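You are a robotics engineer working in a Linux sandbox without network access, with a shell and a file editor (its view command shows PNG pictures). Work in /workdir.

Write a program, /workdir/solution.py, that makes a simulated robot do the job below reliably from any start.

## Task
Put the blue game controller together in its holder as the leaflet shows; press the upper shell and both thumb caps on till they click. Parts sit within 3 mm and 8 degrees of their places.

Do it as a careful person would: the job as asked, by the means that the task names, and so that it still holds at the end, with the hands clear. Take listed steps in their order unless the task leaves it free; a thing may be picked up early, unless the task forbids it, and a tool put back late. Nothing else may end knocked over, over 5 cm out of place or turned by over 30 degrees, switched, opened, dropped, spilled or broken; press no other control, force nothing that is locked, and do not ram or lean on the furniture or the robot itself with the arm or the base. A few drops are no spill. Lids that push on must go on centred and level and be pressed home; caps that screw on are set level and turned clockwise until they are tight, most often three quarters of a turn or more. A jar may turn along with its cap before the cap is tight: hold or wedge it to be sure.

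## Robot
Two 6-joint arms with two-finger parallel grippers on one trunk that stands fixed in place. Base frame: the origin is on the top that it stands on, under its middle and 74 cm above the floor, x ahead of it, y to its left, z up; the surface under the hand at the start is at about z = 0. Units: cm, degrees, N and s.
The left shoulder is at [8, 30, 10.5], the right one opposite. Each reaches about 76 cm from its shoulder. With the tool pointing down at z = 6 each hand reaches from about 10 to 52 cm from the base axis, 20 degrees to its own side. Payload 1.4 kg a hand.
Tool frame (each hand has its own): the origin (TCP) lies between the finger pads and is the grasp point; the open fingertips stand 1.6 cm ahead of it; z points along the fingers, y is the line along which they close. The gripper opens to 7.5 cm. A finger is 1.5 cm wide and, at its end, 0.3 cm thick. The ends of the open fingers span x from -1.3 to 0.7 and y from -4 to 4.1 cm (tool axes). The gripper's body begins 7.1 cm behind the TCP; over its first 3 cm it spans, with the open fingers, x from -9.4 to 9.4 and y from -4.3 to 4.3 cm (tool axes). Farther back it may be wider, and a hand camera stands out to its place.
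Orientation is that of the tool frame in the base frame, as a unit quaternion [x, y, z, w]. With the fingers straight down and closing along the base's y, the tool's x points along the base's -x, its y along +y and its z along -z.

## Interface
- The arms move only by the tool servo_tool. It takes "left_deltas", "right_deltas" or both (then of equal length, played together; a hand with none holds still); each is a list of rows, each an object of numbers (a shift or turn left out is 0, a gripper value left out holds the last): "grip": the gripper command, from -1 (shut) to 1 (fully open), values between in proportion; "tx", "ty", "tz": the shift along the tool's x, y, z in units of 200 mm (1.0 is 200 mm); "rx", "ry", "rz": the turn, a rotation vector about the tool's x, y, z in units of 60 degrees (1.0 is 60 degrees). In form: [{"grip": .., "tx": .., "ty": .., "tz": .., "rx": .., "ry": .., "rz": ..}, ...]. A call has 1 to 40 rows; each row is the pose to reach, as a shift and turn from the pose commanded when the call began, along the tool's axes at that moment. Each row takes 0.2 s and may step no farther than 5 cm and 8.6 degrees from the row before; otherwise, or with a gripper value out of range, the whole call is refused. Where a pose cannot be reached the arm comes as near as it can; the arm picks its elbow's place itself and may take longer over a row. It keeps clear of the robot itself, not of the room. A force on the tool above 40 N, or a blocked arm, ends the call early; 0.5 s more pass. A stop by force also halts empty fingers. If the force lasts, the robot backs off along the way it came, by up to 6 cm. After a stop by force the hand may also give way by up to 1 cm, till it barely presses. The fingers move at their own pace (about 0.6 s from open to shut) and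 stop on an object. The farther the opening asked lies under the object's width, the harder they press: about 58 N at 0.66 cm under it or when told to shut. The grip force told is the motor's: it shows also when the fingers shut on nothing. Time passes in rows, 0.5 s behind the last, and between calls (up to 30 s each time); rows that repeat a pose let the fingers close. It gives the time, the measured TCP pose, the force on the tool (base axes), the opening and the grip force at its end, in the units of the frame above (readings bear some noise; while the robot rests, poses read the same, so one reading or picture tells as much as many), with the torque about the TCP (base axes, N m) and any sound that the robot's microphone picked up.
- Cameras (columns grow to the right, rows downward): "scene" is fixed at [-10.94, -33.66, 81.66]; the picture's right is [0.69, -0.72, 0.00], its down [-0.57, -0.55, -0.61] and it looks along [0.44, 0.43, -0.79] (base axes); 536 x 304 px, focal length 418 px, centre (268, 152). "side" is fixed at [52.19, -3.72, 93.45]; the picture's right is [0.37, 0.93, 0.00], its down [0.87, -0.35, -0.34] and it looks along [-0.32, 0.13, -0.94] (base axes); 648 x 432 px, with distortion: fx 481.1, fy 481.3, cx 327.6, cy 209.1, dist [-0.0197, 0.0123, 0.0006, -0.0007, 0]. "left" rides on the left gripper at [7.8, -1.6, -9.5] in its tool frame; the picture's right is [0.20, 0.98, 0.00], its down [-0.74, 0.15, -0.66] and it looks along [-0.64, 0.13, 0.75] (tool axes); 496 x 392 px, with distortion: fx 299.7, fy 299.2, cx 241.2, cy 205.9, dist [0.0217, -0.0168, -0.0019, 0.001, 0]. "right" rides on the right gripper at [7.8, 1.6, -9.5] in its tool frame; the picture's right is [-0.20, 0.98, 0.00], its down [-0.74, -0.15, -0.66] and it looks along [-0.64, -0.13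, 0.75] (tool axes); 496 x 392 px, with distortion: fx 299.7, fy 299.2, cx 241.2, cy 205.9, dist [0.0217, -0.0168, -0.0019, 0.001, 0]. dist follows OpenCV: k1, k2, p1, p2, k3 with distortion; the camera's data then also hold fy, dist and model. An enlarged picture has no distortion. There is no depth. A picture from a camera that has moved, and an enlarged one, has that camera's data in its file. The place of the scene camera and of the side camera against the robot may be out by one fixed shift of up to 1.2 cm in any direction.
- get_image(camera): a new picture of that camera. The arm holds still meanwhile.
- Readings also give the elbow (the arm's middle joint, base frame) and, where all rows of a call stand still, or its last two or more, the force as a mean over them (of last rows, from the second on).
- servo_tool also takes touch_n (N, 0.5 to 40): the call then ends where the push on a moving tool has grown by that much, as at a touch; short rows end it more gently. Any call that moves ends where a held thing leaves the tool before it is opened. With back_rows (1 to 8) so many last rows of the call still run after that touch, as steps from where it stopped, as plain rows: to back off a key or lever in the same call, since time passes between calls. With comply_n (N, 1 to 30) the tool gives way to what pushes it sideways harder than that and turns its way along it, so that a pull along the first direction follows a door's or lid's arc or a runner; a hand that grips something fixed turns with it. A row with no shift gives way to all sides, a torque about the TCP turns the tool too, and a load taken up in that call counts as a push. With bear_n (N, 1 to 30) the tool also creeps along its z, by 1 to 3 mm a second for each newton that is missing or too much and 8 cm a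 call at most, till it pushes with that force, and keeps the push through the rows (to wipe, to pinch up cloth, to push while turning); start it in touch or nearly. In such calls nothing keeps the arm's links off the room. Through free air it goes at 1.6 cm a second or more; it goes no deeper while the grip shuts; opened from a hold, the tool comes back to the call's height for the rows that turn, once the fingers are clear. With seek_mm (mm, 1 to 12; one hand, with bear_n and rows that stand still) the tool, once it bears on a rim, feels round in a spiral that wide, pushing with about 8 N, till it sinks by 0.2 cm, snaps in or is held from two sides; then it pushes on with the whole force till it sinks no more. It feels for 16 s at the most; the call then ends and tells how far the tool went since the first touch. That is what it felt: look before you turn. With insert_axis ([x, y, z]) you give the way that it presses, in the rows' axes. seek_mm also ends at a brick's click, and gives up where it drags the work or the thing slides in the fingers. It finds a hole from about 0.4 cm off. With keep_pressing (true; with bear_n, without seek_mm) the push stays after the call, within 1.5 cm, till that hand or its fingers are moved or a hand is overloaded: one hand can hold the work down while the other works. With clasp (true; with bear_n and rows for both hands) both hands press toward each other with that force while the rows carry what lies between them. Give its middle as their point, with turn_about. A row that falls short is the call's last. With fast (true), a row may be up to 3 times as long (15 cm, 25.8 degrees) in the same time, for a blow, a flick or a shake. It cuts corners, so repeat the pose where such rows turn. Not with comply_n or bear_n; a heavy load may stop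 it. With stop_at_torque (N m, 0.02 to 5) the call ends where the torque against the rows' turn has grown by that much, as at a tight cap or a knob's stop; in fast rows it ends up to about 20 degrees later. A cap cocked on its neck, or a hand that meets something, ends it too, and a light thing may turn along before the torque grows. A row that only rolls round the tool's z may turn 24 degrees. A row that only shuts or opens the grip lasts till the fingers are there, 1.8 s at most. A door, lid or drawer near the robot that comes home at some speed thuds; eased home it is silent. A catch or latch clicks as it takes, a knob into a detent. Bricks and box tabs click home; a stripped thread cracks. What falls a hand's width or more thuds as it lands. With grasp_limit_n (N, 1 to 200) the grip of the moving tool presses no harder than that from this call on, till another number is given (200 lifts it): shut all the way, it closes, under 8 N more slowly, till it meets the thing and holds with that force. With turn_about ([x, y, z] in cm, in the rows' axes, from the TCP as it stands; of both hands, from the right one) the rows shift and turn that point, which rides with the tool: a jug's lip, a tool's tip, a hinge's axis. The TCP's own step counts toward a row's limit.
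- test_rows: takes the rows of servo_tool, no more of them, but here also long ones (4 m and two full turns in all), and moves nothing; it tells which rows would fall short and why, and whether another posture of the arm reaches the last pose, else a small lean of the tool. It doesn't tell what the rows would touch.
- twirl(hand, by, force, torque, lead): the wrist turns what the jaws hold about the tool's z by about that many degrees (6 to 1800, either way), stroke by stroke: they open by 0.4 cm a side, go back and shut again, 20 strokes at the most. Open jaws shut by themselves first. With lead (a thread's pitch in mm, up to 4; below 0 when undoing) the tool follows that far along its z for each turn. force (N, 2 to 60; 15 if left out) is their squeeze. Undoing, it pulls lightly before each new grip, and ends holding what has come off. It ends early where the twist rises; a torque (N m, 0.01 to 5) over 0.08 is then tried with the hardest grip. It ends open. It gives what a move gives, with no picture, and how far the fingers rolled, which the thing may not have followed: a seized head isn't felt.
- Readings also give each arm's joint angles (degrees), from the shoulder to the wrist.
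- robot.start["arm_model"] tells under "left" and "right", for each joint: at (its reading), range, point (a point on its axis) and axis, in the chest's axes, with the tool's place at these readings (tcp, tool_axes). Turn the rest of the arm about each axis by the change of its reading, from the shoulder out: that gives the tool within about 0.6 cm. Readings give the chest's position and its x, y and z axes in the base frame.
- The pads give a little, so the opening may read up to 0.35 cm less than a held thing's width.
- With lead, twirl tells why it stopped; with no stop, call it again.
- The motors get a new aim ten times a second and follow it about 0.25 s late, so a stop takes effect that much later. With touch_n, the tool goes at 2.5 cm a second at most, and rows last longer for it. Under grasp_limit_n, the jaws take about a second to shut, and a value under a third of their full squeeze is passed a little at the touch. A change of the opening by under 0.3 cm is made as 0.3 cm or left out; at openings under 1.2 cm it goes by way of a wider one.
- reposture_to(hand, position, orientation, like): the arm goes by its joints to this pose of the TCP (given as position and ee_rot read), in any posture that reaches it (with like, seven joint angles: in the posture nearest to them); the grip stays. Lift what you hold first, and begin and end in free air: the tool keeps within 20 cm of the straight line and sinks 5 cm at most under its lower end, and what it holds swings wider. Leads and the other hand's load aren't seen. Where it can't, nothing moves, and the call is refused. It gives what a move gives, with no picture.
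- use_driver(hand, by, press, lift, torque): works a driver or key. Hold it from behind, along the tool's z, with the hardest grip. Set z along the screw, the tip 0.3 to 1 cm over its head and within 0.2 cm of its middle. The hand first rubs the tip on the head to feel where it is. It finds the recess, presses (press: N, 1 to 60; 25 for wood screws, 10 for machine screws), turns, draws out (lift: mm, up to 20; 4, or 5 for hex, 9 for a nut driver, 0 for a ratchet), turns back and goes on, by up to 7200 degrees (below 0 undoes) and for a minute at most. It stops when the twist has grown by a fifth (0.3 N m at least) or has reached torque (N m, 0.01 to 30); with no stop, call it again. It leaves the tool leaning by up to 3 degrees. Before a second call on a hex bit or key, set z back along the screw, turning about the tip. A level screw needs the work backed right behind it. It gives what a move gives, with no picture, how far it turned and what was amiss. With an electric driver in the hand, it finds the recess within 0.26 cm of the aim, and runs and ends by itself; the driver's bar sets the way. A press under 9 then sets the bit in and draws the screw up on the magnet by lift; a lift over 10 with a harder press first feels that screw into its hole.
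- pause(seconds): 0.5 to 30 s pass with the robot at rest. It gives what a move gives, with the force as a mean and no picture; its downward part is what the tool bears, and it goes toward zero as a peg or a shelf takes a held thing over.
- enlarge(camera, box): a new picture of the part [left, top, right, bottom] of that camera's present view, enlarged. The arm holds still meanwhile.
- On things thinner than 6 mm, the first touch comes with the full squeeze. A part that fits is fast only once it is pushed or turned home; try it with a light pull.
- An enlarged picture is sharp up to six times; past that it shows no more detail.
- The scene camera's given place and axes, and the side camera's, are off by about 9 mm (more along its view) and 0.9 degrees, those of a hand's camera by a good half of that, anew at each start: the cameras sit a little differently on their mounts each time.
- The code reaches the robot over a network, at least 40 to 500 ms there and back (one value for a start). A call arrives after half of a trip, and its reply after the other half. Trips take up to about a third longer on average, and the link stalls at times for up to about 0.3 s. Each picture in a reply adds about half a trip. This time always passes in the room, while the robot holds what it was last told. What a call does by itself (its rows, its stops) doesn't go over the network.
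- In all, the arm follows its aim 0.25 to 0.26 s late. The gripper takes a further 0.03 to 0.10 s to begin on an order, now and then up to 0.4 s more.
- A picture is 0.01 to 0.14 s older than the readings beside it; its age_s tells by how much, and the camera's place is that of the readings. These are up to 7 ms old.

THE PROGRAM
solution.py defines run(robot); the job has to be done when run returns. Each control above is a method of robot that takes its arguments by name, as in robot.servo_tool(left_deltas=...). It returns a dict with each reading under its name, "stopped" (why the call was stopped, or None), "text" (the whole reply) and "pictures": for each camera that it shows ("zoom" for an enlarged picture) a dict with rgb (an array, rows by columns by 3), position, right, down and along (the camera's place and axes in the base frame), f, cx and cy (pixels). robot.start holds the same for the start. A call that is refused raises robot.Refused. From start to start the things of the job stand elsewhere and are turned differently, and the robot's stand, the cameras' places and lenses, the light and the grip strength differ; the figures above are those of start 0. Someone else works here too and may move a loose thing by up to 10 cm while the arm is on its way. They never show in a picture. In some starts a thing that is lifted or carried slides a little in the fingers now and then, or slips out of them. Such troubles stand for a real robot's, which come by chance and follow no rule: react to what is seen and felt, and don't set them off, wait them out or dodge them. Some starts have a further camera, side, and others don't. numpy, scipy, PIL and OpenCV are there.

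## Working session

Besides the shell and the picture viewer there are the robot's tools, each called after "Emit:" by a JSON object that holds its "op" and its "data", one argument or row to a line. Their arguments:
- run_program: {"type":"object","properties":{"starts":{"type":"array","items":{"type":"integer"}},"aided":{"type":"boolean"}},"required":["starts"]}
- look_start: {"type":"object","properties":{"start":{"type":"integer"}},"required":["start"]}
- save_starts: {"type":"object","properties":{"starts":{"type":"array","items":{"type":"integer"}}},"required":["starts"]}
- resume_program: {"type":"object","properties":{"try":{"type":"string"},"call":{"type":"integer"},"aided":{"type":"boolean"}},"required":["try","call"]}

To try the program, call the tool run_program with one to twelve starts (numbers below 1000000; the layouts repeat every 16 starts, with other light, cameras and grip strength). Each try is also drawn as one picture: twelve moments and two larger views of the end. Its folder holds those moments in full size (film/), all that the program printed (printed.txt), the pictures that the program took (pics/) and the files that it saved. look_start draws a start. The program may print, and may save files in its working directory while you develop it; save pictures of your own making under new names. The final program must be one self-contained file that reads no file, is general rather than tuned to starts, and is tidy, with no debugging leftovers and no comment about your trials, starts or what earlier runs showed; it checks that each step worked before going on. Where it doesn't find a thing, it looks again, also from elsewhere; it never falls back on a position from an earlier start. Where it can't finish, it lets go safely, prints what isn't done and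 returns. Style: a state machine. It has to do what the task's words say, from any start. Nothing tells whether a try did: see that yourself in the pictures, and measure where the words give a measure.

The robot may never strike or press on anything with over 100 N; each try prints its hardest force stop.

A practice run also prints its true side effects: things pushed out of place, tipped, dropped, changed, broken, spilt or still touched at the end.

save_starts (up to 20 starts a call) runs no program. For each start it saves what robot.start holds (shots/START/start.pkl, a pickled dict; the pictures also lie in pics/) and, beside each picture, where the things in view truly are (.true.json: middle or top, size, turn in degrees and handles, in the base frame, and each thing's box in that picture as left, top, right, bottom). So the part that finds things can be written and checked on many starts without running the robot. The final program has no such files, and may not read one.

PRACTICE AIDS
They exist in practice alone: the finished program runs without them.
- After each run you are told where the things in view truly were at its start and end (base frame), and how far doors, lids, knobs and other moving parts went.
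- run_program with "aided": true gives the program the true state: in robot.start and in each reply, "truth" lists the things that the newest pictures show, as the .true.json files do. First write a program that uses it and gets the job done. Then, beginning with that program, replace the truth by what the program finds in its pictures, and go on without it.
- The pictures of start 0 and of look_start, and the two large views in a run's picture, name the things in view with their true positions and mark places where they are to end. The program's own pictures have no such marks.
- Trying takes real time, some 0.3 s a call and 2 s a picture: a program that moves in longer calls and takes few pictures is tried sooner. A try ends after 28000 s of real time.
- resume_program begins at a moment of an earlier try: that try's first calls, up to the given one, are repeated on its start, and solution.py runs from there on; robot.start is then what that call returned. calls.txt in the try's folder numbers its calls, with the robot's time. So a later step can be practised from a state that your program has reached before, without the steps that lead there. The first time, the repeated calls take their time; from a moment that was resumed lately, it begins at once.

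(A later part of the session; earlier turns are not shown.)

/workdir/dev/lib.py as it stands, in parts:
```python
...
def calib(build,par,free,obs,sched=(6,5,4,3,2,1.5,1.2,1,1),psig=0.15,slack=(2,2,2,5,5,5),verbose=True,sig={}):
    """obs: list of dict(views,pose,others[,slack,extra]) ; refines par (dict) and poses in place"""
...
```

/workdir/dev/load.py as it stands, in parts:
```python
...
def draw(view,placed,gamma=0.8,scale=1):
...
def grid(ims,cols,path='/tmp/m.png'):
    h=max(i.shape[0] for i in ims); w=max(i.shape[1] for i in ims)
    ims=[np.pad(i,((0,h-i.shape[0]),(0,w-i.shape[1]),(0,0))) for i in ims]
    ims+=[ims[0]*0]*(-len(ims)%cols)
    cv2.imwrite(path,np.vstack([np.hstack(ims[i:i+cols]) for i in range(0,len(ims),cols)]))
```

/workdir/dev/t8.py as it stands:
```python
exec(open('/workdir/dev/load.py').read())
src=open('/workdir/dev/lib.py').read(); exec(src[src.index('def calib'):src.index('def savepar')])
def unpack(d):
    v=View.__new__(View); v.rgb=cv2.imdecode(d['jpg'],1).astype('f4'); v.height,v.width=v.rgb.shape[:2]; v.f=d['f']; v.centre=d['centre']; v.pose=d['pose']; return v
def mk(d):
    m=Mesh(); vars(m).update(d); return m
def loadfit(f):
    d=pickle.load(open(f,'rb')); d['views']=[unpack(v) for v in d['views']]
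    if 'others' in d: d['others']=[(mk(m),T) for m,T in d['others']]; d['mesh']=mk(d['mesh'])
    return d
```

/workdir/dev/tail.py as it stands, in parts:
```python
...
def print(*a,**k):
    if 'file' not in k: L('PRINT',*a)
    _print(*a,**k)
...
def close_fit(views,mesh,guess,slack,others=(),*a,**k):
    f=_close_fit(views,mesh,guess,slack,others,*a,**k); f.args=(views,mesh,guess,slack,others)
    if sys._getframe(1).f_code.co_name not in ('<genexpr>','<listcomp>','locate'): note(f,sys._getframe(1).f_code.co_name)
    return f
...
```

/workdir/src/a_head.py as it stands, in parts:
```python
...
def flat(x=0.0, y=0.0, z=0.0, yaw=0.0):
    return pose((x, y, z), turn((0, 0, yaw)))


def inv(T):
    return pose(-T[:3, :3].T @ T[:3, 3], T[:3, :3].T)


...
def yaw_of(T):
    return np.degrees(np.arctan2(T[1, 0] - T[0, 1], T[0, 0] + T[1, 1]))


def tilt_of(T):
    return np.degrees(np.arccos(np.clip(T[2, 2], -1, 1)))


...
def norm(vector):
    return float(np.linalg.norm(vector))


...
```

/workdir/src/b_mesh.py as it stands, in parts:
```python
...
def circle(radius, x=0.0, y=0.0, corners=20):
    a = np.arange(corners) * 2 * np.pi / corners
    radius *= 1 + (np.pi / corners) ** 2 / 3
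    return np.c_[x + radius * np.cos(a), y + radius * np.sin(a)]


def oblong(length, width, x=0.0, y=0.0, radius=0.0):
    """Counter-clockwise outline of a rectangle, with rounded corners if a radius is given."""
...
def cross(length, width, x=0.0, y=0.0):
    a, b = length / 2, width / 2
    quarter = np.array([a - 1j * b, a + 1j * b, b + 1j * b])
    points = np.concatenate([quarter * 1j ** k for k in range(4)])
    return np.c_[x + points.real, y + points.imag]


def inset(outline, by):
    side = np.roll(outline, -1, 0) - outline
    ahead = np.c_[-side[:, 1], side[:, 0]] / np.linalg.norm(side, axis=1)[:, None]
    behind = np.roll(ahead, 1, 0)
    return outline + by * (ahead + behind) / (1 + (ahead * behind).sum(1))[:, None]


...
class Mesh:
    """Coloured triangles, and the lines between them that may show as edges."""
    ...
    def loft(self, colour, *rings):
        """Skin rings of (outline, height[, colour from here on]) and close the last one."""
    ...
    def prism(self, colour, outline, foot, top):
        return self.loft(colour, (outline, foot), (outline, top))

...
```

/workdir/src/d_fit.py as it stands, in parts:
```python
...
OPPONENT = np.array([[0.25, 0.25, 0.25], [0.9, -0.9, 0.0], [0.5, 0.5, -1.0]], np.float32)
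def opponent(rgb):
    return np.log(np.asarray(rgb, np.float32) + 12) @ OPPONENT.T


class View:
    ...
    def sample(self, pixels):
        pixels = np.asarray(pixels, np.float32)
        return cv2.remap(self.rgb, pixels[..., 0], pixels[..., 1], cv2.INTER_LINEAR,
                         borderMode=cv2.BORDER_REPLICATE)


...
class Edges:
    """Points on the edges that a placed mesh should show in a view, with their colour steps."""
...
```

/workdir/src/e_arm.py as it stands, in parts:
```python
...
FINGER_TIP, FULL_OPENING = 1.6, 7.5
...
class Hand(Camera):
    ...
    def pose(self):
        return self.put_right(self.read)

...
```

Emit:
{"op": "run_program", "data": {
  "starts": [14,3,7],
  "aided": true
}}

```text
start 14: the program ran to its end; ended at 30 s after 29 calls; force stops 0; side effects: none; picture: runs/020_start14/film.png
truly, at the start (base frame, cm): red rumble motor middle [23.6, 7.5, 1.2], turned 67.0 degrees; yellow rumble motor middle [28.5, 33.9, 1.2], turned -85.0 degrees; battery pack middle [17.2, 17.7, 0.6], turned -85.0 degrees; controller board middle [37.7, 30.8, 1.1], turned -180.0 degrees; cross key middle [14.5, 1.6, 0.9], turned -145.0 degrees; orange key row middle [45.6, 7.5, 0.9], turned 1.0 degrees; upper controller shell middle [38.6, -7.8, 1.0], turned 89.0 degrees; thumb cap middle [29.3, -4.7, 0.9], turned 112.0 degrees; thumb cap middle [23.9, 0.6, 0.9], turned -120.0 degrees; keypad board middle [47.0, -30.0, 2.4], turned -90.0 degrees; key switch middle [33.2, -30.5, 0.8], turned -90.0 degrees; long board rest middle [47.0, -30.0, 0.7], turned -90.0 degrees; key switch middle [32.8, -25.5, 0.8], turned -90.0 degrees; small board rest middle [46.5, 36.0, 0.7], turned -90.0 degrees; key switch middle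 [33.2, -20.5, 0.8], turned -90.0 degrees; lower controller shell middle [36.8, 17.0, 1.7], turned -90.0 degrees
truly, at the end (base frame, cm): red rumble motor middle [23.6, 7.5, 1.2], turned 67.0 degrees; yellow rumble motor middle [28.5, 33.9, 1.2], turned -85.0 degrees; battery pack middle [17.2, 17.7, 0.6], turned -85.0 degrees; controller board middle [37.7, 30.8, 1.1], turned -180.0 degrees; cross key middle [14.5, 1.6, 0.9], turned -145.0 degrees; orange key row middle [45.6, 7.5, 0.9], turned 1.0 degrees; upper controller shell middle [38.6, -7.8, 1.0], turned 89.0 degrees; thumb cap middle [29.3, -4.7, 0.9], turned 112.0 degrees; thumb cap middle [23.9, 0.6, 0.9], turned -120.0 degrees; lower controller shell middle [36.8, 17.0, 1.7], turned -90.0 degrees; keypad board middle [47.0, -30.0, 2.4], turned -90.0 degrees; key switch middle [33.2, -30.5, 0.8], turned -90.0 degrees; long board rest middle [47.0, -30.0, 0.7], turned -90.0 degrees; key switch middle [32.8, -25.5, 0.8], turned -90.0 degrees; key switch middle [33.2, -20.5, 0.8], turned -90.0 degrees; key switch middle [27.0, -30.5, 0.8], turned -90.0 degrees

start 3: the program ran to its end; ended at 17 s after 28 calls; force stops 0; side effects: none; picture: runs/020_start3/film.png
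truly, at the start (base frame, cm): red rumble motor middle [44.0, 24.4, 1.2], turned -179.0 degrees; yellow rumble motor middle [19.0, 31.0, 1.2], turned -131.0 degrees; battery pack middle [22.8, 37.6, 0.6], turned 142.0 degrees; controller board middle [38.4, 38.6, 1.1], turned -171.0 degrees; cross key middle [32.4, 9.0, 0.9], turned -158.0 degrees; orange key row middle [28.2, 29.0, 0.9], turned 64.0 degrees; upper controller shell middle [36.0, -5.1, 1.0], turned 149.0 degrees; thumb cap middle [22.6, 13.1, 0.9], turned 42.0 degrees; thumb cap middle [22.4, 21.5, 0.9], turned -176.0 degrees; lower controller shell middle [36.8, 22.0, 1.7], turned -90.0 degrees; small board rest middle [45.5, 34.5, 0.7], turned -101.0 degrees; keypad board middle [47.0, -25.0, 2.4], turned -90.0 degrees; key switch middle [33.2, -25.5, 0.8], turned -90.0 degrees; long board rest middle [47.0, -25.0, 0.7], turned -90.0 degrees; keypad case middle [36.2, -40.0, 1.0], turned -90.0 degrees; key switch middle [32.8, -20.5, 0.8], turned -90.0 degrees
truly, at the end (base frame, cm): red rumble motor middle [44.0, 24.4, 1.2], turned -179.0 degrees; yellow rumble motor middle [19.0, 31.0, 1.2], turned -131.0 degrees; battery pack middle [22.8, 37.6, 0.6], turned 142.0 degrees; controller board middle [38.4, 38.6, 1.1], turned -171.0 degrees; cross key middle [32.4, 9.0, 0.9], turned -158.0 degrees; orange key row middle [28.2, 29.0, 0.9], turned 64.0 degrees; upper controller shell middle [36.0, -5.1, 1.0], turned 149.0 degrees; thumb cap middle [22.6, 13.1, 0.9], turned 42.0 degrees; thumb cap middle [22.4, 21.5, 0.9], turned -176.0 degrees; lower controller shell middle [36.8, 22.0, 1.7], turned -90.0 degrees; keypad board middle [47.0, -25.0, 2.4], turned -90.0 degrees; key switch middle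 [33.2, -25.5, 0.8], turned -90.0 degrees; long board rest middle [47.0, -25.0, 0.7], turned -90.0 degrees; small board rest middle [45.5, 34.5, 0.7], turned -101.0 degrees; keypad case middle [36.2, -40.0, 1.0], turned -90.0 degrees; key switch middle [32.8, -20.5, 0.8], turned -90.0 degrees

start 7: the program ran to its end; ended at 23 s after 29 calls; force stops 0; side effects: none; picture: runs/020_start7/film.png
truly, at the start (base frame, cm): red rumble motor middle [16.6, 0.3, 1.2], turned 105.0 degrees; yellow rumble motor middle [45.6, 20.8, 1.2], turned 177.0 degrees; battery pack middle [30.4, 39.7, 0.6], turned -94.0 degrees; controller board middle [18.3, 30.5, 1.1], turned -88.0 degrees; cross key middle [13.1, 24.4, 0.9], turned -93.0 degrees; orange key row middle [28.1, 10.0, 0.9], turned -105.0 degrees; upper controller shell middle [35.4, -6.4, 1.0], turned -86.0 degrees; thumb cap middle [37.1, -23.3, 0.9], turned -83.0 degrees; thumb cap middle [23.3, -9.0, 0.9], turned 172.0 degrees; small board rest middle [46.5, 31.0, 0.7], turned -90.0 degrees; key switch middle [32.8, -30.5, 0.8], turned -90.0 degrees; keypad board middle [47.0, -35.0, 2.4], turned -90.0 degrees; key switch middle [33.2, -25.5, 0.8], turned -90.0 degrees; key switch middle [33.2, -35.5, 0.8], turned -90.0 degrees; long board rest middle [47.0, -35.0, 0.7], turned -90.0 degrees; key switch middle [27.4, -30.5, 0.8], turned -90.0 degrees
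truly, at the end (base frame, cm): red rumble motor middle [16.6, 0.3, 1.2], turned 105.0 degrees; yellow rumble motor middle [45.6, 20.8, 1.2], turned 177.0 degrees; battery pack middle [30.4, 39.7, 0.6], turned -94.0 degrees; controller board middle [18.3, 30.5, 1.1], turned -88.0 degrees; cross key middle [13.1, 24.4, 0.9], turned -93.0 degrees; orange key row middle [28.1, 10.0, 0.9], turned -105.0 degrees; upper controller shell middle [35.4, -6.4, 1.0], turned -86.0 degrees; thumb cap middle [37.1, -23.3, 0.9], turned -83.0 degrees; thumb cap middle [23.3, -9.0, 0.9], turned 172.0 degrees; lower controller shell middle [36.8, 12.0, 1.7], turned -90.0 degrees; key switch middle [32.8, -30.5, 0.8], turned -90.0 degrees; keypad board middle [47.0, -35.0, 2.4], turned -90.0 degrees; key switch middle [33.2, -25.5, 0.8], turned -90.0 degrees; key switch middle [33.2, -35.5, 0.8], turned -90.0 degrees; long board rest middle [47.0, -35.0, 0.7], turned -90.0 degrees; key switch middle [27.4, -30.5, 0.8], turned -90.0 degrees
```

```bash
cd /workdir && for d in runs/020*; do grep -v "==\|#" $d/log.txt | tr -d '\n' | sed 's/\[[0-9]* [0-9]*s\]/\n/g; s/  */ /g'; echo; done
```

```text
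 mount [-0.11 0.03 0.76 -0.32 0.01 0.2 ]
 hover tips [[0.02 1.1 3.97] [0.01 2.24 3.99]] tilt 0.8036726645995032 F [ 1. -0.2 1.8] w 1.98
 hover tips [[0.04 1.11 1.64] [0.04 2.25 1.64]] tilt 0.4150447234133594 F [ 4.1 -1.6 0.4] w 1.98
 down tips [[0.07 1.2 1.12] [0.08 2.34 1.12]] tilt 0.2083258280043765 F [ 2.4 -0.3 6.3] w 1.98
 down tips [[0.07 1.2 1.11] [0.07 2.34 1.12]] tilt 0.24979776747460392 F [ 3.6 -1.8 7.8] w 1.98
 shut tips [[-0.08 1.1 1.11] [-0.08 2.24 1.11]] tilt 0.28464560407886097 F [ 3.3 -1.7 8. ] w 0.0
 END

 mount [ 0.24 0.05 -0.17 -0.61 0.23 0.35]
 hover tips [[-0.06 1.07 3.87] [-0.06 2.21 3.88]] tilt 0.6393681692424025 F [ 0.4 -0.7 0.9] w 2.01
 hover tips [[-0.03 1.08 1.83] [-0.03 2.22 1.84]] tilt 0.410330368771497 F [ 2.3 -0.5 0.7] w 2.01
 down tips [[-0.11 1.2 1.12] [-0.12 2.34 1.13]] tilt 0.6291586225451908 F [-1.1 -0.2 2.5] w 2.01
 down tips [[-0.11 1.2 1.12] [-0.12 2.34 1.13]] tilt 0.629580578978647 F [-1.3 -0.2 6.9] w 2.01
 shut tips [[-0.12 1.21 1.12] [-0.12 2.35 1.13]] tilt 0.566344615652639 F [2.7 0. 5.6] w 0.0
 END

 mount [-0.32 0.63 0.18 -0.07 -0.17 -0.02]
 hover tips [[-0.27 1.21 3.8 ] [-0.28 2.35 3.8 ]] tilt 0.6184781752565982 F [-3.1 1.6 0. ] w 2.01
 hover tips [[-0.01 1.07 1.71] [-0.01 2.21 1.71]] tilt 0.293211423156265 F [-5.4 2.3 0.2] w 2.01
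 down tips [[0.05 1.17 1.08] [0.05 2.31 1.08]] tilt 0.39518973395266244 F [-0.3 -0.4 3.7] w 2.01
 down tips [[0.05 1.17 1.08] [0.05 2.31 1.08]] tilt 0.40503133946899084 F [ 3. -1.1 6.2] w 2.01
 shut tips [[0.12 1.15 1.07] [0.12 2.29 1.07]] tilt 0.1979303998411126 F [3. 0.2 6.3] w 0.0
 END
```

```bash
cd /workdir
cat > /tmp/k.py <<'EOF'
exec(open('/workdir/dev/t8.py').read())
fs=sorted(glob.glob('/workdir/runs/01[89]_start14/f/*cross_key*.pkl'))
obs=[loadfit(f) for f in fs]
ims=[cv2.resize(np.clip(255*(o['views'][0].rgb/255)**1.0,0,255).astype('u1')[40:340,90:400,::-1],None,fx=2.4,fy=2.4,interpolation=cv2.INTER_CUBIC) for o in (obs[1],obs[3],obs[5],obs[10])]
grid(ims,2)
EOF
python3 /tmp/k.py
```

```text
(no output)
```

View /tmp/m.png

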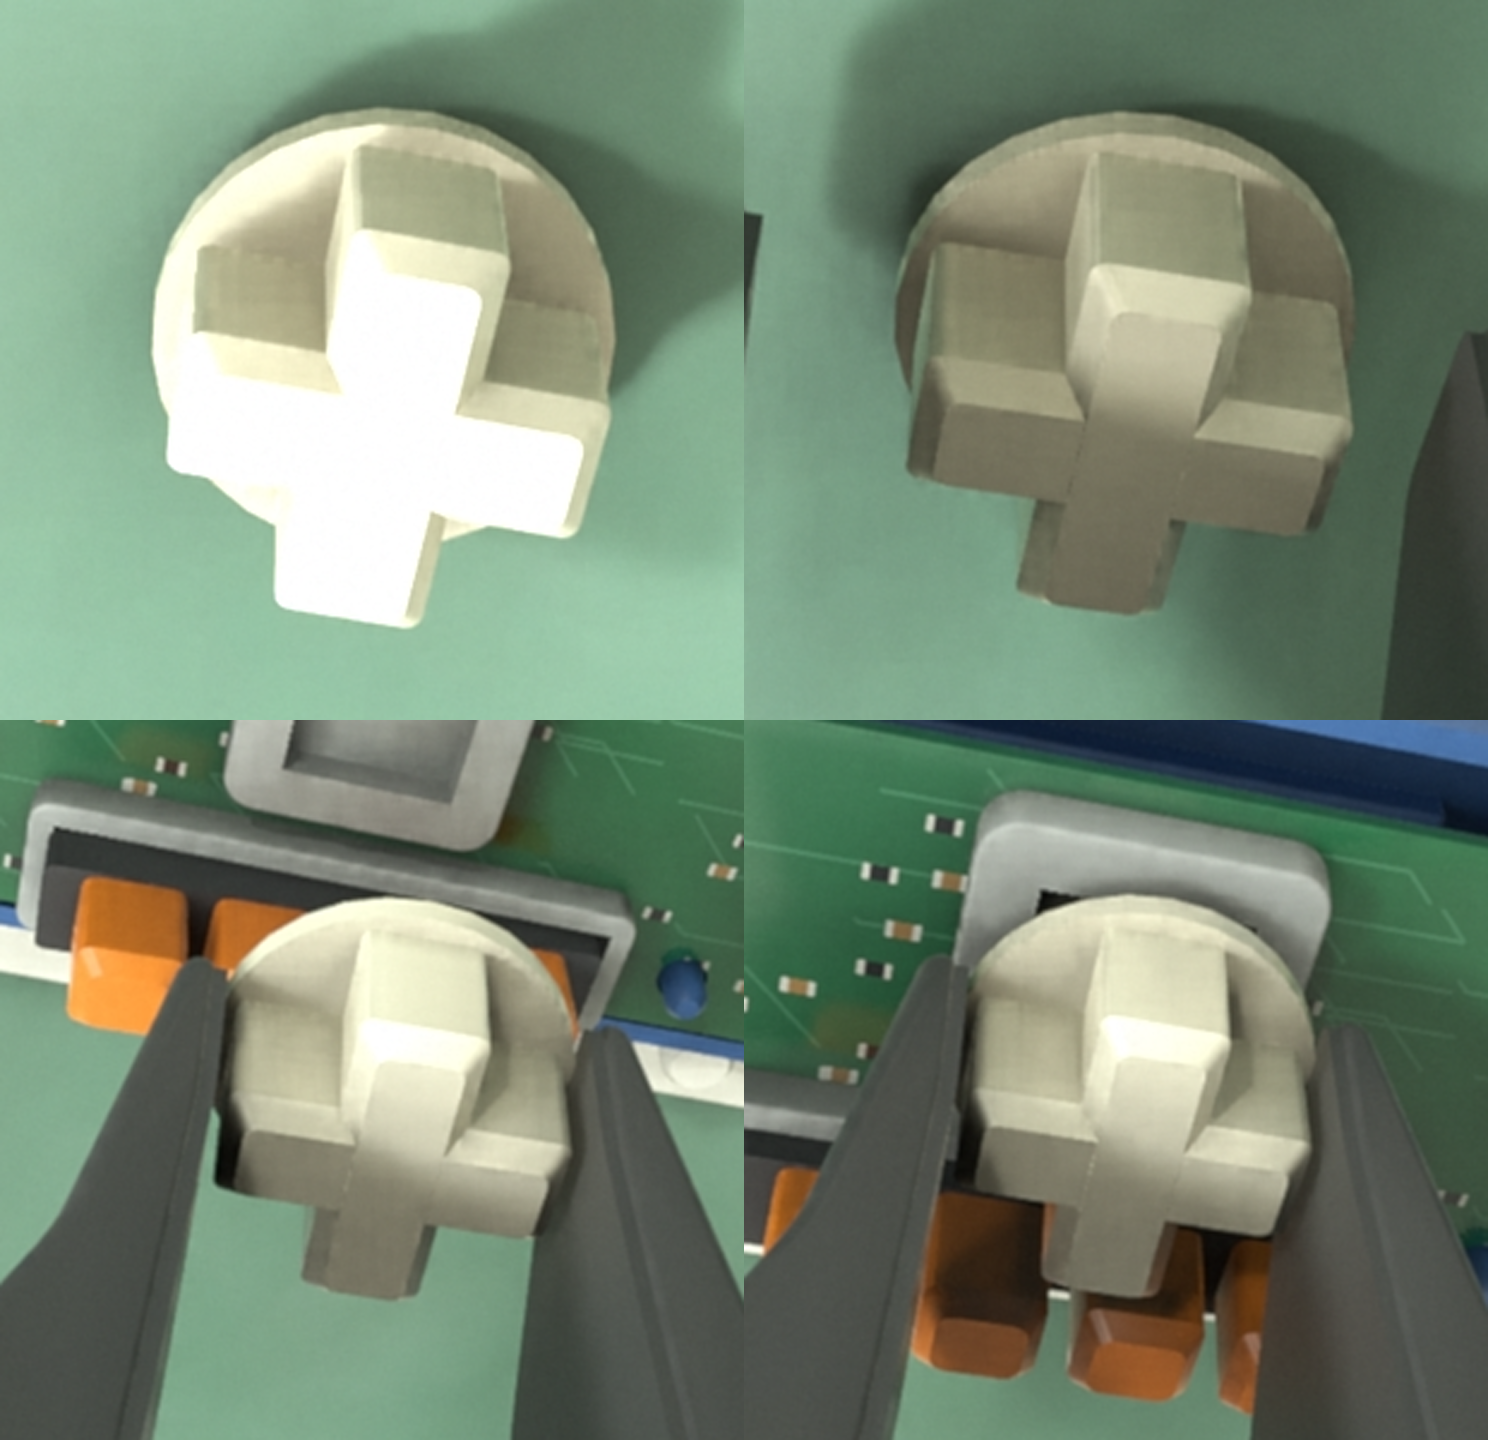

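```bash
cd /workdir && cat > /tmp/k.py <<'EOF'
exec(open('/workdir/dev/t8.py').read())
fs=sorted(glob.glob('/workdir/runs/01[89]_start14/f/*cross_key*.pkl'))
obs=[loadfit(f) for f in fs]
par=dict(f0=0.35,f1=0.51,fr=1.25,L=2.2,W=0.8,top=1.7,h1=1.51,ch=0.14)
def build(p):
    arms=cross(p['L'],p['W']); side=(180,180,142)
    m=Mesh().prism(side,oblong(1.38,1.38),0,0.35); d=circle(p['fr'],corners=24)
    m.loft(side,(d,p['f0']),(d,p['f1'],(122,120,96)))
    return m.loft(side,(arms,p['f1']),(arms,p['h1'],(168,165,135)),(inset(arms,p['ch']),p['top'],(145,142,116)))
m=build(par)
def refit(m,show=True):
  for o,f in zip(obs,fs):
    held='fit_held' in f; tool=o['others'][0][1]
    v=o['views'][0]; T=o['pose']; ray=T[:3,3]-v.pose[:3,3]; ray/=-ray[2]
    g=[pose(ray*d)@pose(T[:3,3])@flat(yaw=yaw_of(T)) for d in (-0.2,0,0.2,0.4,0.6)]
    fits=[close_fit(o['views'],m,G,(.3,.3,.3,1,1,3),o['others'],6) for G in g]
    b=max(fits,key=lambda f:f.score); o['pose']=b.pose; o['prior']=pose(b.pose[:3,3])@flat(yaw=yaw_of(b.pose)); o['slack']=(1,1,1,.3,.3,3)
    if show: print(f[-32:],[round(x.score,2) for x in fits],'grip',(inv(tool)@b.pose)[:3,3],'z %.2f tilt %.1f'%(b.pose[2,3],tilt_of(b.pose)))
refit(m,False)
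calib(build,par,['f0','f1','L','W','h1','ch'],obs[1:-1],sched=(3,2,2,1.5,1,1))
m=build(par); refit(m)
grid([draw(o['views'][0],[(m,o['pose'])]+o['others'],scale=1.5) for o in (obs[1],obs[4],obs[5],obs[10])],2)
EOF
python3 /tmp/k.py
```

```text
spread 3 score 0.334; spread 2 score 0.347; spread 2 score 0.352; spread 1.5 score 0.354; spread 1 score 0.352; spread 1 score 0.352; 
f0=0.282, f1=0.493, L=2.180, W=0.793, h1=1.493, ch=0.118
/f/017_locate_cross_key_0.49.pkl [0.41, 0.41, 0.41, 0.4, 0.41] grip [0.3  0.23 7.3 ] z 0.72 tilt 0.2
4/f/019_grasp_cross_key_0.39.pkl [0.36, 0.35, 0.36, 0.36, 0.36] grip [0.12 0.17 6.66] z 0.17 tilt 0.2
4/f/020_grasp_cross_key_0.34.pkl [0.37, 0.36, 0.37, 0.38, 0.37] grip [0.04 0.16 3.98] z 0.01 tilt 1.1
4/f/021_grasp_cross_key_0.29.pkl [0.28, 0.27, 0.28, 0.27, 0.29] grip [-0.08  0.18  2.67] z -0.14 tilt 0.6
/022_fit_held_cross_key_0.24.pkl [0.26, 0.26, 0.26, 0.28, 0.26] grip [-0.14  0.01  2.34] z -0.05 tilt 2.0
/023_fit_held_cross_key_0.25.pkl [0.26, 0.29, 0.25, 0.28, 0.27] grip [-0.07  0.02  2.42] z 5.88 tilt 1.9
/025_fit_held_cross_key_0.30.pkl [0.38, 0.39, 0.38, 0.39, 0.38] grip [ 0.21 -0.08  2.03] z 2.88 tilt 2.6
/027_fit_held_cross_key_0.27.pkl [0.35, 0.36, 0.35, 0.35, 0.35] grip [ 0.34 -0.14  1.93] z 2.98 tilt 2.1
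/029_fit_held_cross_key_0.27.pkl [0.34, 0.37, 0.37, 0.36, 0.37] grip [ 0.19 -0.08  2.05] z 2.91 tilt 1.2
/031_fit_held_cross_key_0.27.pkl [0.35, 0.34, 0.34, 0.34, 0.34] grip [ 0.39 -0.15  1.88] z 3.03 tilt 2.0
/033_fit_held_cross_key_0.35.pkl [0.44, 0.44, 0.45, 0.46, 0.41] grip [ 0.24 -0.1   2.  ] z 2.90 tilt 0.9
/035_fit_held_cross_key_0.30.pkl [0.36, 0.4, 0.39, 0.39, 0.4] grip [ 0.31 -0.09  1.96] z 2.97 tilt 0.3
/037_fit_held_cross_key_0.30.pkl [0.38, 0.38, 0.39, 0.39, 0.35] grip [ 0.27 -0.11  1.99] z 2.94 tilt 2.0
/039_fit_held_cross_key_0.31.pkl [0.38, 0.39, 0.4, 0.38, 0.4] grip [ 0.28 -0.11  2.  ] z 2.93 tilt 2.3
/041_fit_held_cross_key_0.33.pkl [0.42, 0.41, 0.42, 0.41, 0.42] grip [ 0.28 -0.11  1.96] z 2.99 tilt 1.9
/043_fit_held_cross_key_0.31.pkl [0.42, 0.42, 0.42, 0.41, 0.4] grip [ 0.3  -0.11  1.95] z 2.97 tilt 2.5
/045_fit_held_cross_key_0.31.pkl [0.44, 0.44, 0.44, 0.41, 0.43] grip [ 0.14 -0.07  2.09] z 2.87 tilt 0.8
/001_fit_held_cross_key_0.28.pkl [0.33, 0.33, 0.33, 0.33, 0.34] grip [ 0.25 -0.1   2.02] z 3.08 tilt 1.4
/003_fit_held_cross_key_0.26.pkl [0.32, 0.32, 0.31, 0.31, 0.32] grip [ 0.28 -0.12  2.01] z 2.87 tilt 0.6
f/006_inspect_cross_key_0.35.pkl [0.31, 0.3, 0.31, 0.3, 0.3] grip [-0.74  0.64  4.61] z 2.91 tilt 4.8
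```

View /tmp/m.png

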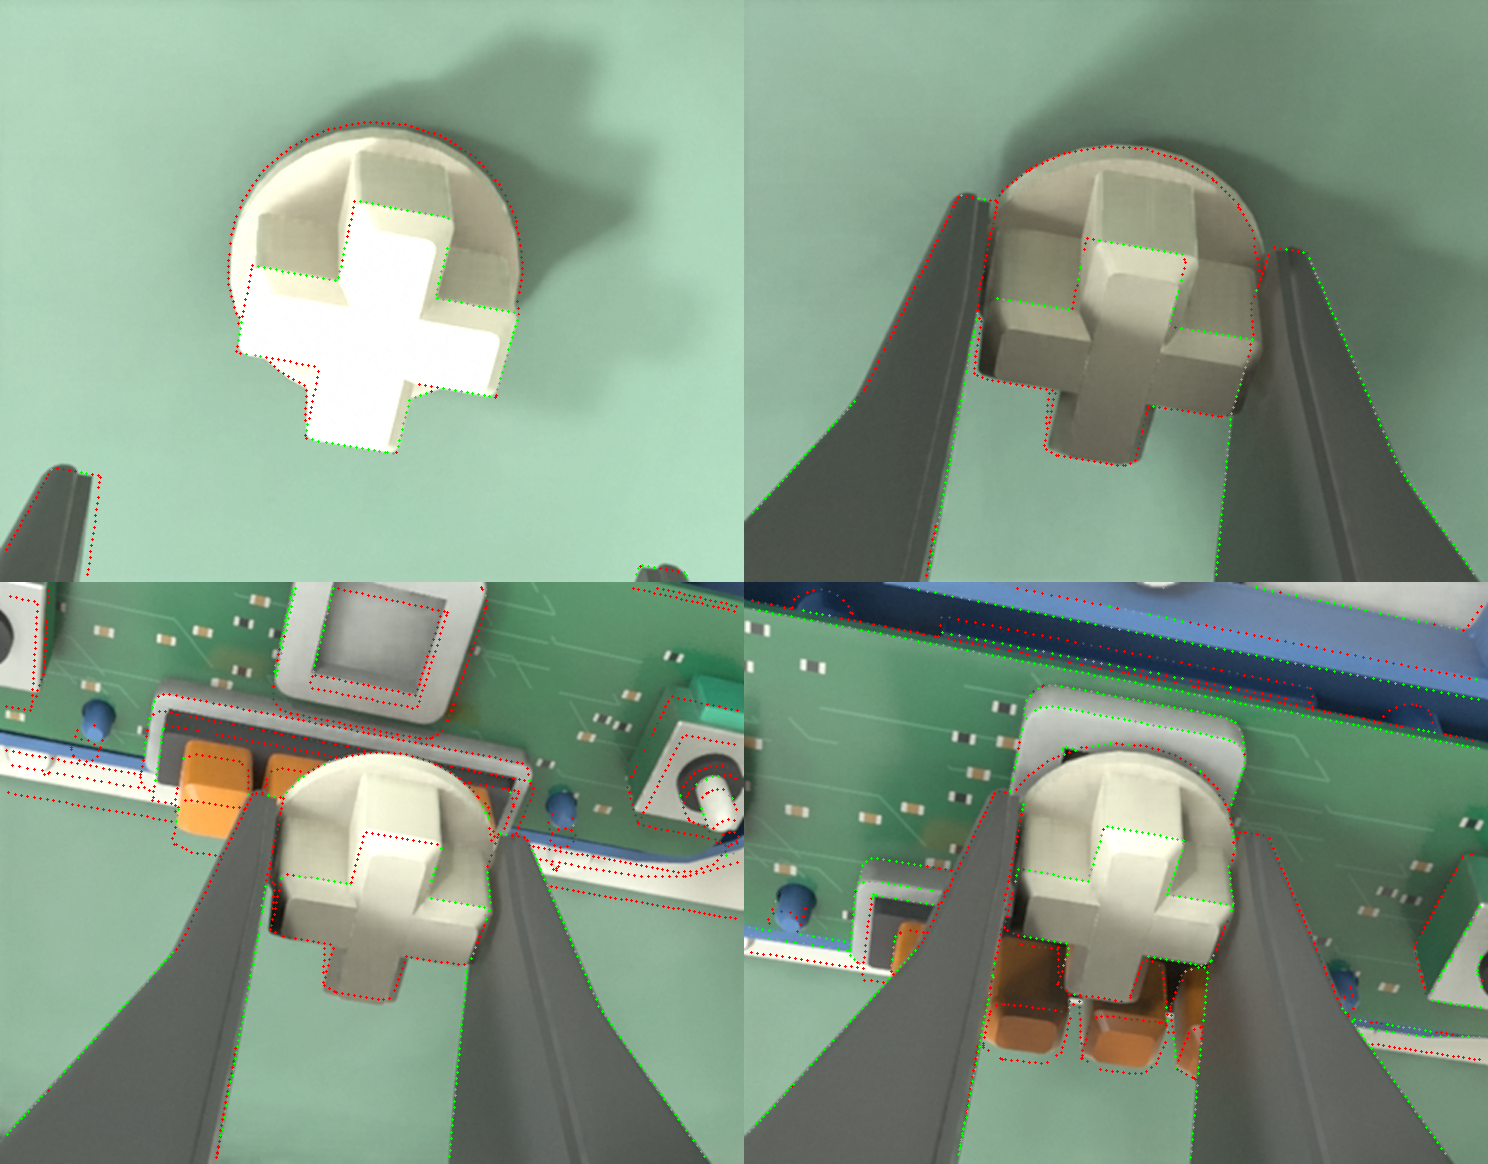

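```bash
cd /workdir && cat > dev/bench.py <<'EOF'
exec(open('/workdir/dev/t8.py').read())
P=dict(floor=0.3,wide=3.2,t0=0.012,t1=0.03,bw=1.0,power=1)
old_search=Edges.search
def new_search(self, reach):
    offsets = np.arange(-int(reach) - 4, int(reach) + 4.5, 0.5)
    across = self.pixels[:, None] + offsets[:, None] * self.normals[:, None]
    tangent = self.normals[:, None, ::-1] * (1, -1)
    colour = sum(self.view.sample(across + k * tangent) for k in (-1.5, 0, 1.5)) / 3
    slope = 2 * ndimage.gaussian_filter1d(colour, 1.6, axis=1, order=1)
    steepness = np.linalg.norm(slope, axis=2)
    sharp = np.linalg.norm((slope / (colour + 12)) @ OPPONENT.T,axis=2)
    step = ndimage.gaussian_filter1d(opponent(colour), P['wide'], axis=1, order=1)
    chroma=np.linalg.norm(self.steps[:,1:],axis=1)*self.size
    w=np.ones((len(chroma),3)); w[:,0]=np.where(chroma>0.12,P['bw'],1)
    e=self.steps*w; step=step*w[:,None]
    cos=(step*e[:,None]).sum(-1)/(np.linalg.norm(step,axis=2)*np.linalg.norm(e,axis=1)[:,None]+1e-6)
    strength = sharp**2/(sharp**2+(P['t0']+P['t1']*self.size[:,None])**2)*(P['floor']+(1-P['floor'])*np.maximum(cos,0)**P['power'])
    before, here, after = steepness[:, :-2], steepness[:, 1:-1], steepness[:, 2:]
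    peaks = strength[:, 1:-1] * ((here > before) & (here >= after))
    exact = offsets[1:-1] + 0.25 * (after - before) / np.maximum(2 * here - before - after, 1e-6)
    best = np.argsort(-peaks, axis=1)[:, :4]
    self.offsets = np.take_along_axis(exact, best, 1)
    self.strengths = np.take_along_axis(peaks, best, 1)
EOF
cat > /tmp/k.py <<'EOF'
exec(open('/workdir/dev/bench.py').read())
Edges.search=new_search; P.update(floor=0.4,bw=0.5)
fs=sorted(glob.glob('/workdir/runs/01[89]_start14/f/*cross_key*.pkl'))
obs=[loadfit(f) for f in fs]
par=dict(f0=0.37,f1=0.51,fr=1.25,L=2.2,W=0.8,top=1.7,h1=1.51,ch=0.14)
def build(p):
    arms=cross(p['L'],p['W']); side=(185,182,150)
    m=Mesh().prism(side,oblong(1.38,1.38),0,0.35); d=circle(p['fr'],corners=24)
    m.loft(side,(d,p['f0']),(d,p['f1'],(160,157,130)))
    return m.loft(side,(arms,p['f1']),(arms,p['h1'],(175,172,142)),(inset(arms,p['ch']),p['top'],(190,187,155)))
m=build(par)
def refit(m,show=True):
  for o,f in zip(obs,fs):
    held='fit_held' in f; tool=o['others'][0][1]
    v=o['views'][0]; T=o['pose']; ray=T[:3,3]-v.pose[:3,3]; ray/=-ray[2]
    g=[pose(ray*d)@pose(T[:3,3])@flat(yaw=yaw_of(T)) for d in (-0.2,0,0.2,0.4,0.6)]
    fits=[close_fit(o['views'],m,G,(.3,.3,.3,1,1,3),o['others'],6) for G in g]
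    b=max(fits,key=lambda f:f.score); o['pose']=b.pose; o['prior']=pose(b.pose[:3,3])@flat(yaw=yaw_of(b.pose)); o['slack']=(1,1,1,.3,.3,3)
    if show: print(f[-32:],[round(x.score,2) for x in fits],'grip',(inv(tool)@b.pose)[:3,3],'z %.2f tilt %.1f'%(b.pose[2,3],tilt_of(b.pose)))
refit(m,False)
calib(build,par,['f0','f1','L','W','h1','ch'],obs[1:-1],sched=(3,2,2,1.5,1,1))
m=build(par); refit(m,False)
calib(build,par,['f0','f1','L','W','h1','ch'],obs[1:-1],sched=(3,2,2,1.5,1,1))
m=build(par); refit(m)
grid([draw(o['views'][0],[(m,o['pose'])]+o['others'],scale=1.5) for o in (obs[1],obs[4],obs[5],obs[10])],2)
EOF
python3 /tmp/k.py
```

```text
spread 3 score 0.428; spread 2 score 0.445; spread 2 score 0.459; spread 1.5 score 0.466; spread 1 score 0.471; spread 1 score 0.473; 
f0=0.245, f1=0.431, L=2.184, W=0.797, h1=1.508, ch=0.128
spread 3 score 0.483; spread 2 score 0.483; spread 2 score 0.486; spread 1.5 score 0.489; spread 1 score 0.489; spread 1 score 0.488; 
f0=0.168, f1=0.367, L=2.204, W=0.807, h1=1.501, ch=0.128
/f/017_locate_cross_key_0.49.pkl [0.6, 0.6, 0.6, 0.6, 0.6] grip [0.1  0.27 7.55] z 0.48 tilt 2.8
4/f/019_grasp_cross_key_0.39.pkl [0.5, 0.5, 0.5, 0.5, 0.5] grip [-0.16  0.21  7.  ] z -0.17 tilt 3.0
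4/f/020_grasp_cross_key_0.34.pkl [0.46, 0.46, 0.46, 0.47, 0.47] grip [-0.3   0.22  4.35] z -0.36 tilt 2.4
4/f/021_grasp_cross_key_0.29.pkl [0.47, 0.46, 0.46, 0.46, 0.47] grip [-0.25  0.22  2.82] z -0.30 tilt 2.0
/022_fit_held_cross_key_0.24.pkl [0.47, 0.47, 0.47, 0.47, 0.47] grip [ 0.09 -0.    2.17] z 0.12 tilt 1.6
/023_fit_held_cross_key_0.25.pkl [0.47, 0.47, 0.47, 0.47, 0.47] grip [0.11 0.   2.15] z 6.14 tilt 3.5
/025_fit_held_cross_key_0.30.pkl [0.51, 0.5, 0.5, 0.51, 0.5] grip [0.1  0.   2.14] z 2.79 tilt 3.1
/027_fit_held_cross_key_0.27.pkl [0.49, 0.49, 0.49, 0.5, 0.5] grip [0.11 0.   2.13] z 2.79 tilt 2.0
/029_fit_held_cross_key_0.27.pkl [0.5, 0.5, 0.5, 0.5, 0.5] grip [ 0.1  -0.01  2.13] z 2.84 tilt 2.1
/031_fit_held_cross_key_0.27.pkl [0.49, 0.49, 0.49, 0.49, 0.5] grip [ 0.1  -0.    2.14] z 2.79 tilt 2.1
/033_fit_held_cross_key_0.35.pkl [0.52, 0.52, 0.53, 0.52, 0.51] grip [ 0.1  -0.01  2.13] z 2.78 tilt 1.8
/035_fit_held_cross_key_0.30.pkl [0.52, 0.51, 0.51, 0.51, 0.51] grip [ 0.1  -0.    2.13] z 2.81 tilt 2.3
/037_fit_held_cross_key_0.30.pkl [0.51, 0.51, 0.51, 0.51, 0.51] grip [ 0.11 -0.    2.13] z 2.81 tilt 0.8
/039_fit_held_cross_key_0.31.pkl [0.52, 0.52, 0.52, 0.52, 0.52] grip [ 0.1  -0.    2.12] z 2.81 tilt 1.0
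/041_fit_held_cross_key_0.33.pkl [0.53, 0.53, 0.53, 0.53, 0.53] grip [0.11 0.   2.12] z 2.83 tilt 0.8
/043_fit_held_cross_key_0.31.pkl [0.52, 0.51, 0.52, 0.52, 0.52] grip [0.1  0.   2.13] z 2.80 tilt 1.9
/045_fit_held_cross_key_0.31.pkl [0.52, 0.52, 0.53, 0.53, 0.53] grip [ 0.1  -0.01  2.13] z 2.83 tilt 1.5
/001_fit_held_cross_key_0.28.pkl [0.5, 0.5, 0.49, 0.5, 0.5] grip [ 0.11 -0.    2.12] z 2.99 tilt 1.5
/003_fit_held_cross_key_0.26.pkl [0.47, 0.47, 0.47, 0.47, 0.47] grip [ 0.11 -0.    2.12] z 2.78 tilt 3.7
f/006_inspect_cross_key_0.35.pkl [0.34, 0.34, 0.35, 0.37, 0.44] grip [-0.93  0.69  4.75] z 2.78 tilt 9.8
```

View /tmp/m.png

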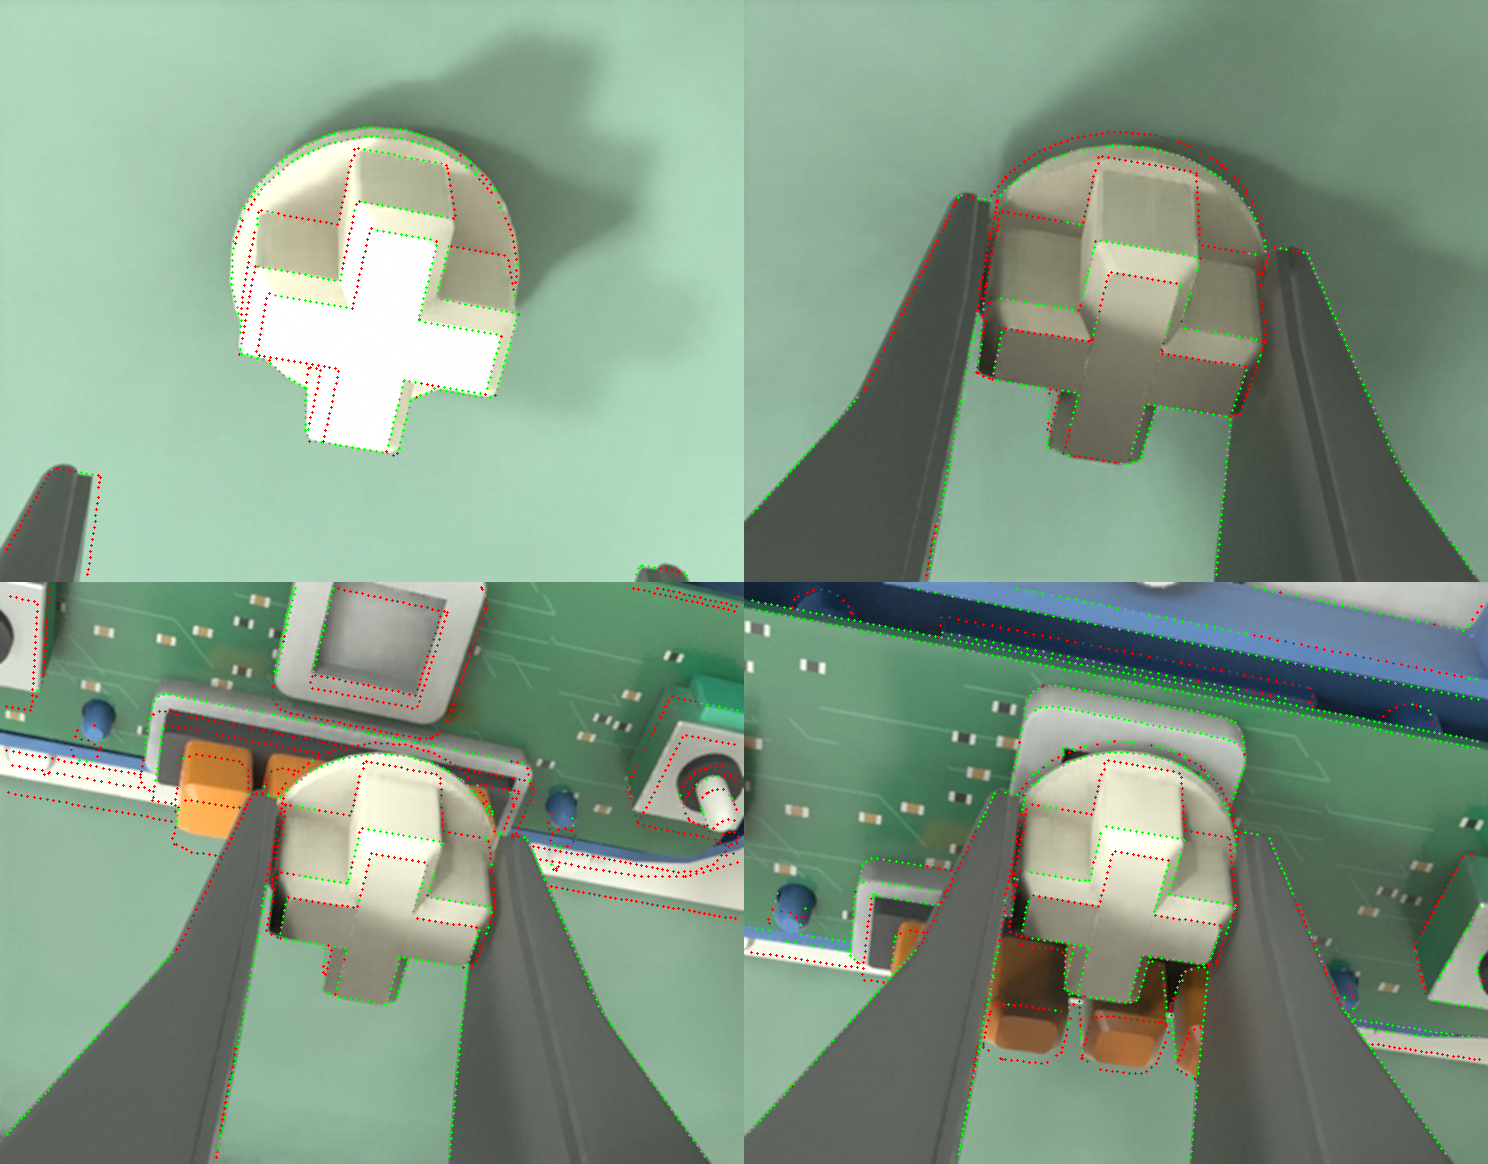

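```bash
cd /workdir && sed -i "s/f0=0.37,f1=0.51/f0=0.43,f1=0.61/; s/ch=0.14/ch=0.128/" /tmp/k.py && python3 /tmp/k.py
```

```text
spread 3 score 0.458; spread 2 score 0.475; spread 2 score 0.485; spread 1.5 score 0.485; spread 1 score 0.486; spread 1 score 0.485; 
f0=0.329, f1=0.532, L=2.215, W=0.808, h1=1.502, ch=0.126
spread 3 score 0.500; spread 2 score 0.482; spread 2 score 0.485; spread 1.5 score 0.486; spread 1 score 0.488; spread 1 score 0.486; 
f0=0.327, f1=0.530, L=2.214, W=0.808, h1=1.502, ch=0.126
/f/017_locate_cross_key_0.49.pkl [0.61, 0.61, 0.61, 0.61, 0.62] grip [0.21 0.25 7.49] z 0.54 tilt 0.3
4/f/019_grasp_cross_key_0.39.pkl [0.55, 0.55, 0.55, 0.55, 0.55] grip [-0.01  0.19  6.89] z -0.06 tilt 0.5
4/f/020_grasp_cross_key_0.34.pkl [0.56, 0.57, 0.57, 0.56, 0.56] grip [-0.07  0.18  4.14] z -0.14 tilt 1.0
4/f/021_grasp_cross_key_0.29.pkl [0.56, 0.56, 0.56, 0.56, 0.56] grip [0.02 0.14 2.6 ] z -0.08 tilt 1.2
/022_fit_held_cross_key_0.24.pkl [0.3, 0.31, 0.31, 0.31, 0.25] grip [-0.24  0.08  2.73] z -0.44 tilt 3.4
/023_fit_held_cross_key_0.25.pkl [0.38, 0.36, 0.36, 0.47, 0.48] grip [0.02 0.01 2.24] z 6.05 tilt 3.7
/025_fit_held_cross_key_0.30.pkl [0.52, 0.51, 0.51, 0.52, 0.51] grip [0.03 0.01 2.22] z 2.71 tilt 3.5
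/027_fit_held_cross_key_0.27.pkl [0.51, 0.52, 0.52, 0.51, 0.51] grip [0.03 0.01 2.21] z 2.71 tilt 2.5
/029_fit_held_cross_key_0.27.pkl [0.52, 0.51, 0.51, 0.51, 0.52] grip [0.03 0.01 2.22] z 2.76 tilt 2.5
/031_fit_held_cross_key_0.27.pkl [0.51, 0.5, 0.51, 0.51, 0.51] grip [0.03 0.01 2.21] z 2.72 tilt 2.5
/033_fit_held_cross_key_0.35.pkl [0.51, 0.51, 0.51, 0.51, 0.51] grip [0.03 0.01 2.21] z 2.71 tilt 2.2
/035_fit_held_cross_key_0.30.pkl [0.4, 0.5, 0.5, 0.49, 0.5] grip [0.03 0.01 2.21] z 2.73 tilt 2.8
/037_fit_held_cross_key_0.30.pkl [0.5, 0.5, 0.5, 0.49, 0.5] grip [0.03 0.01 2.2 ] z 2.74 tilt 1.2
/039_fit_held_cross_key_0.31.pkl [0.49, 0.49, 0.49, 0.5, 0.49] grip [0.03 0.01 2.2 ] z 2.73 tilt 1.4
/041_fit_held_cross_key_0.33.pkl [0.51, 0.51, 0.52, 0.52, 0.51] grip [0.03 0.01 2.2 ] z 2.75 tilt 1.3
/043_fit_held_cross_key_0.31.pkl [0.5, 0.5, 0.5, 0.5, 0.5] grip [0.02 0.01 2.21] z 2.73 tilt 2.4
/045_fit_held_cross_key_0.31.pkl [0.51, 0.51, 0.51, 0.51, 0.51] grip [0.03 0.01 2.2 ] z 2.76 tilt 1.8
/001_fit_held_cross_key_0.28.pkl [0.49, 0.49, 0.49, 0.49, 0.49] grip [0.03 0.01 2.2 ] z 2.91 tilt 1.9
/003_fit_held_cross_key_0.26.pkl [0.47, 0.47, 0.47, 0.47, 0.47] grip [0.04 0.01 2.2 ] z 2.71 tilt 4.1
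f/006_inspect_cross_key_0.35.pkl [0.42, 0.42, 0.42, 0.42, 0.42] grip [-0.74  0.66  4.59] z 2.93 tilt 7.5
```

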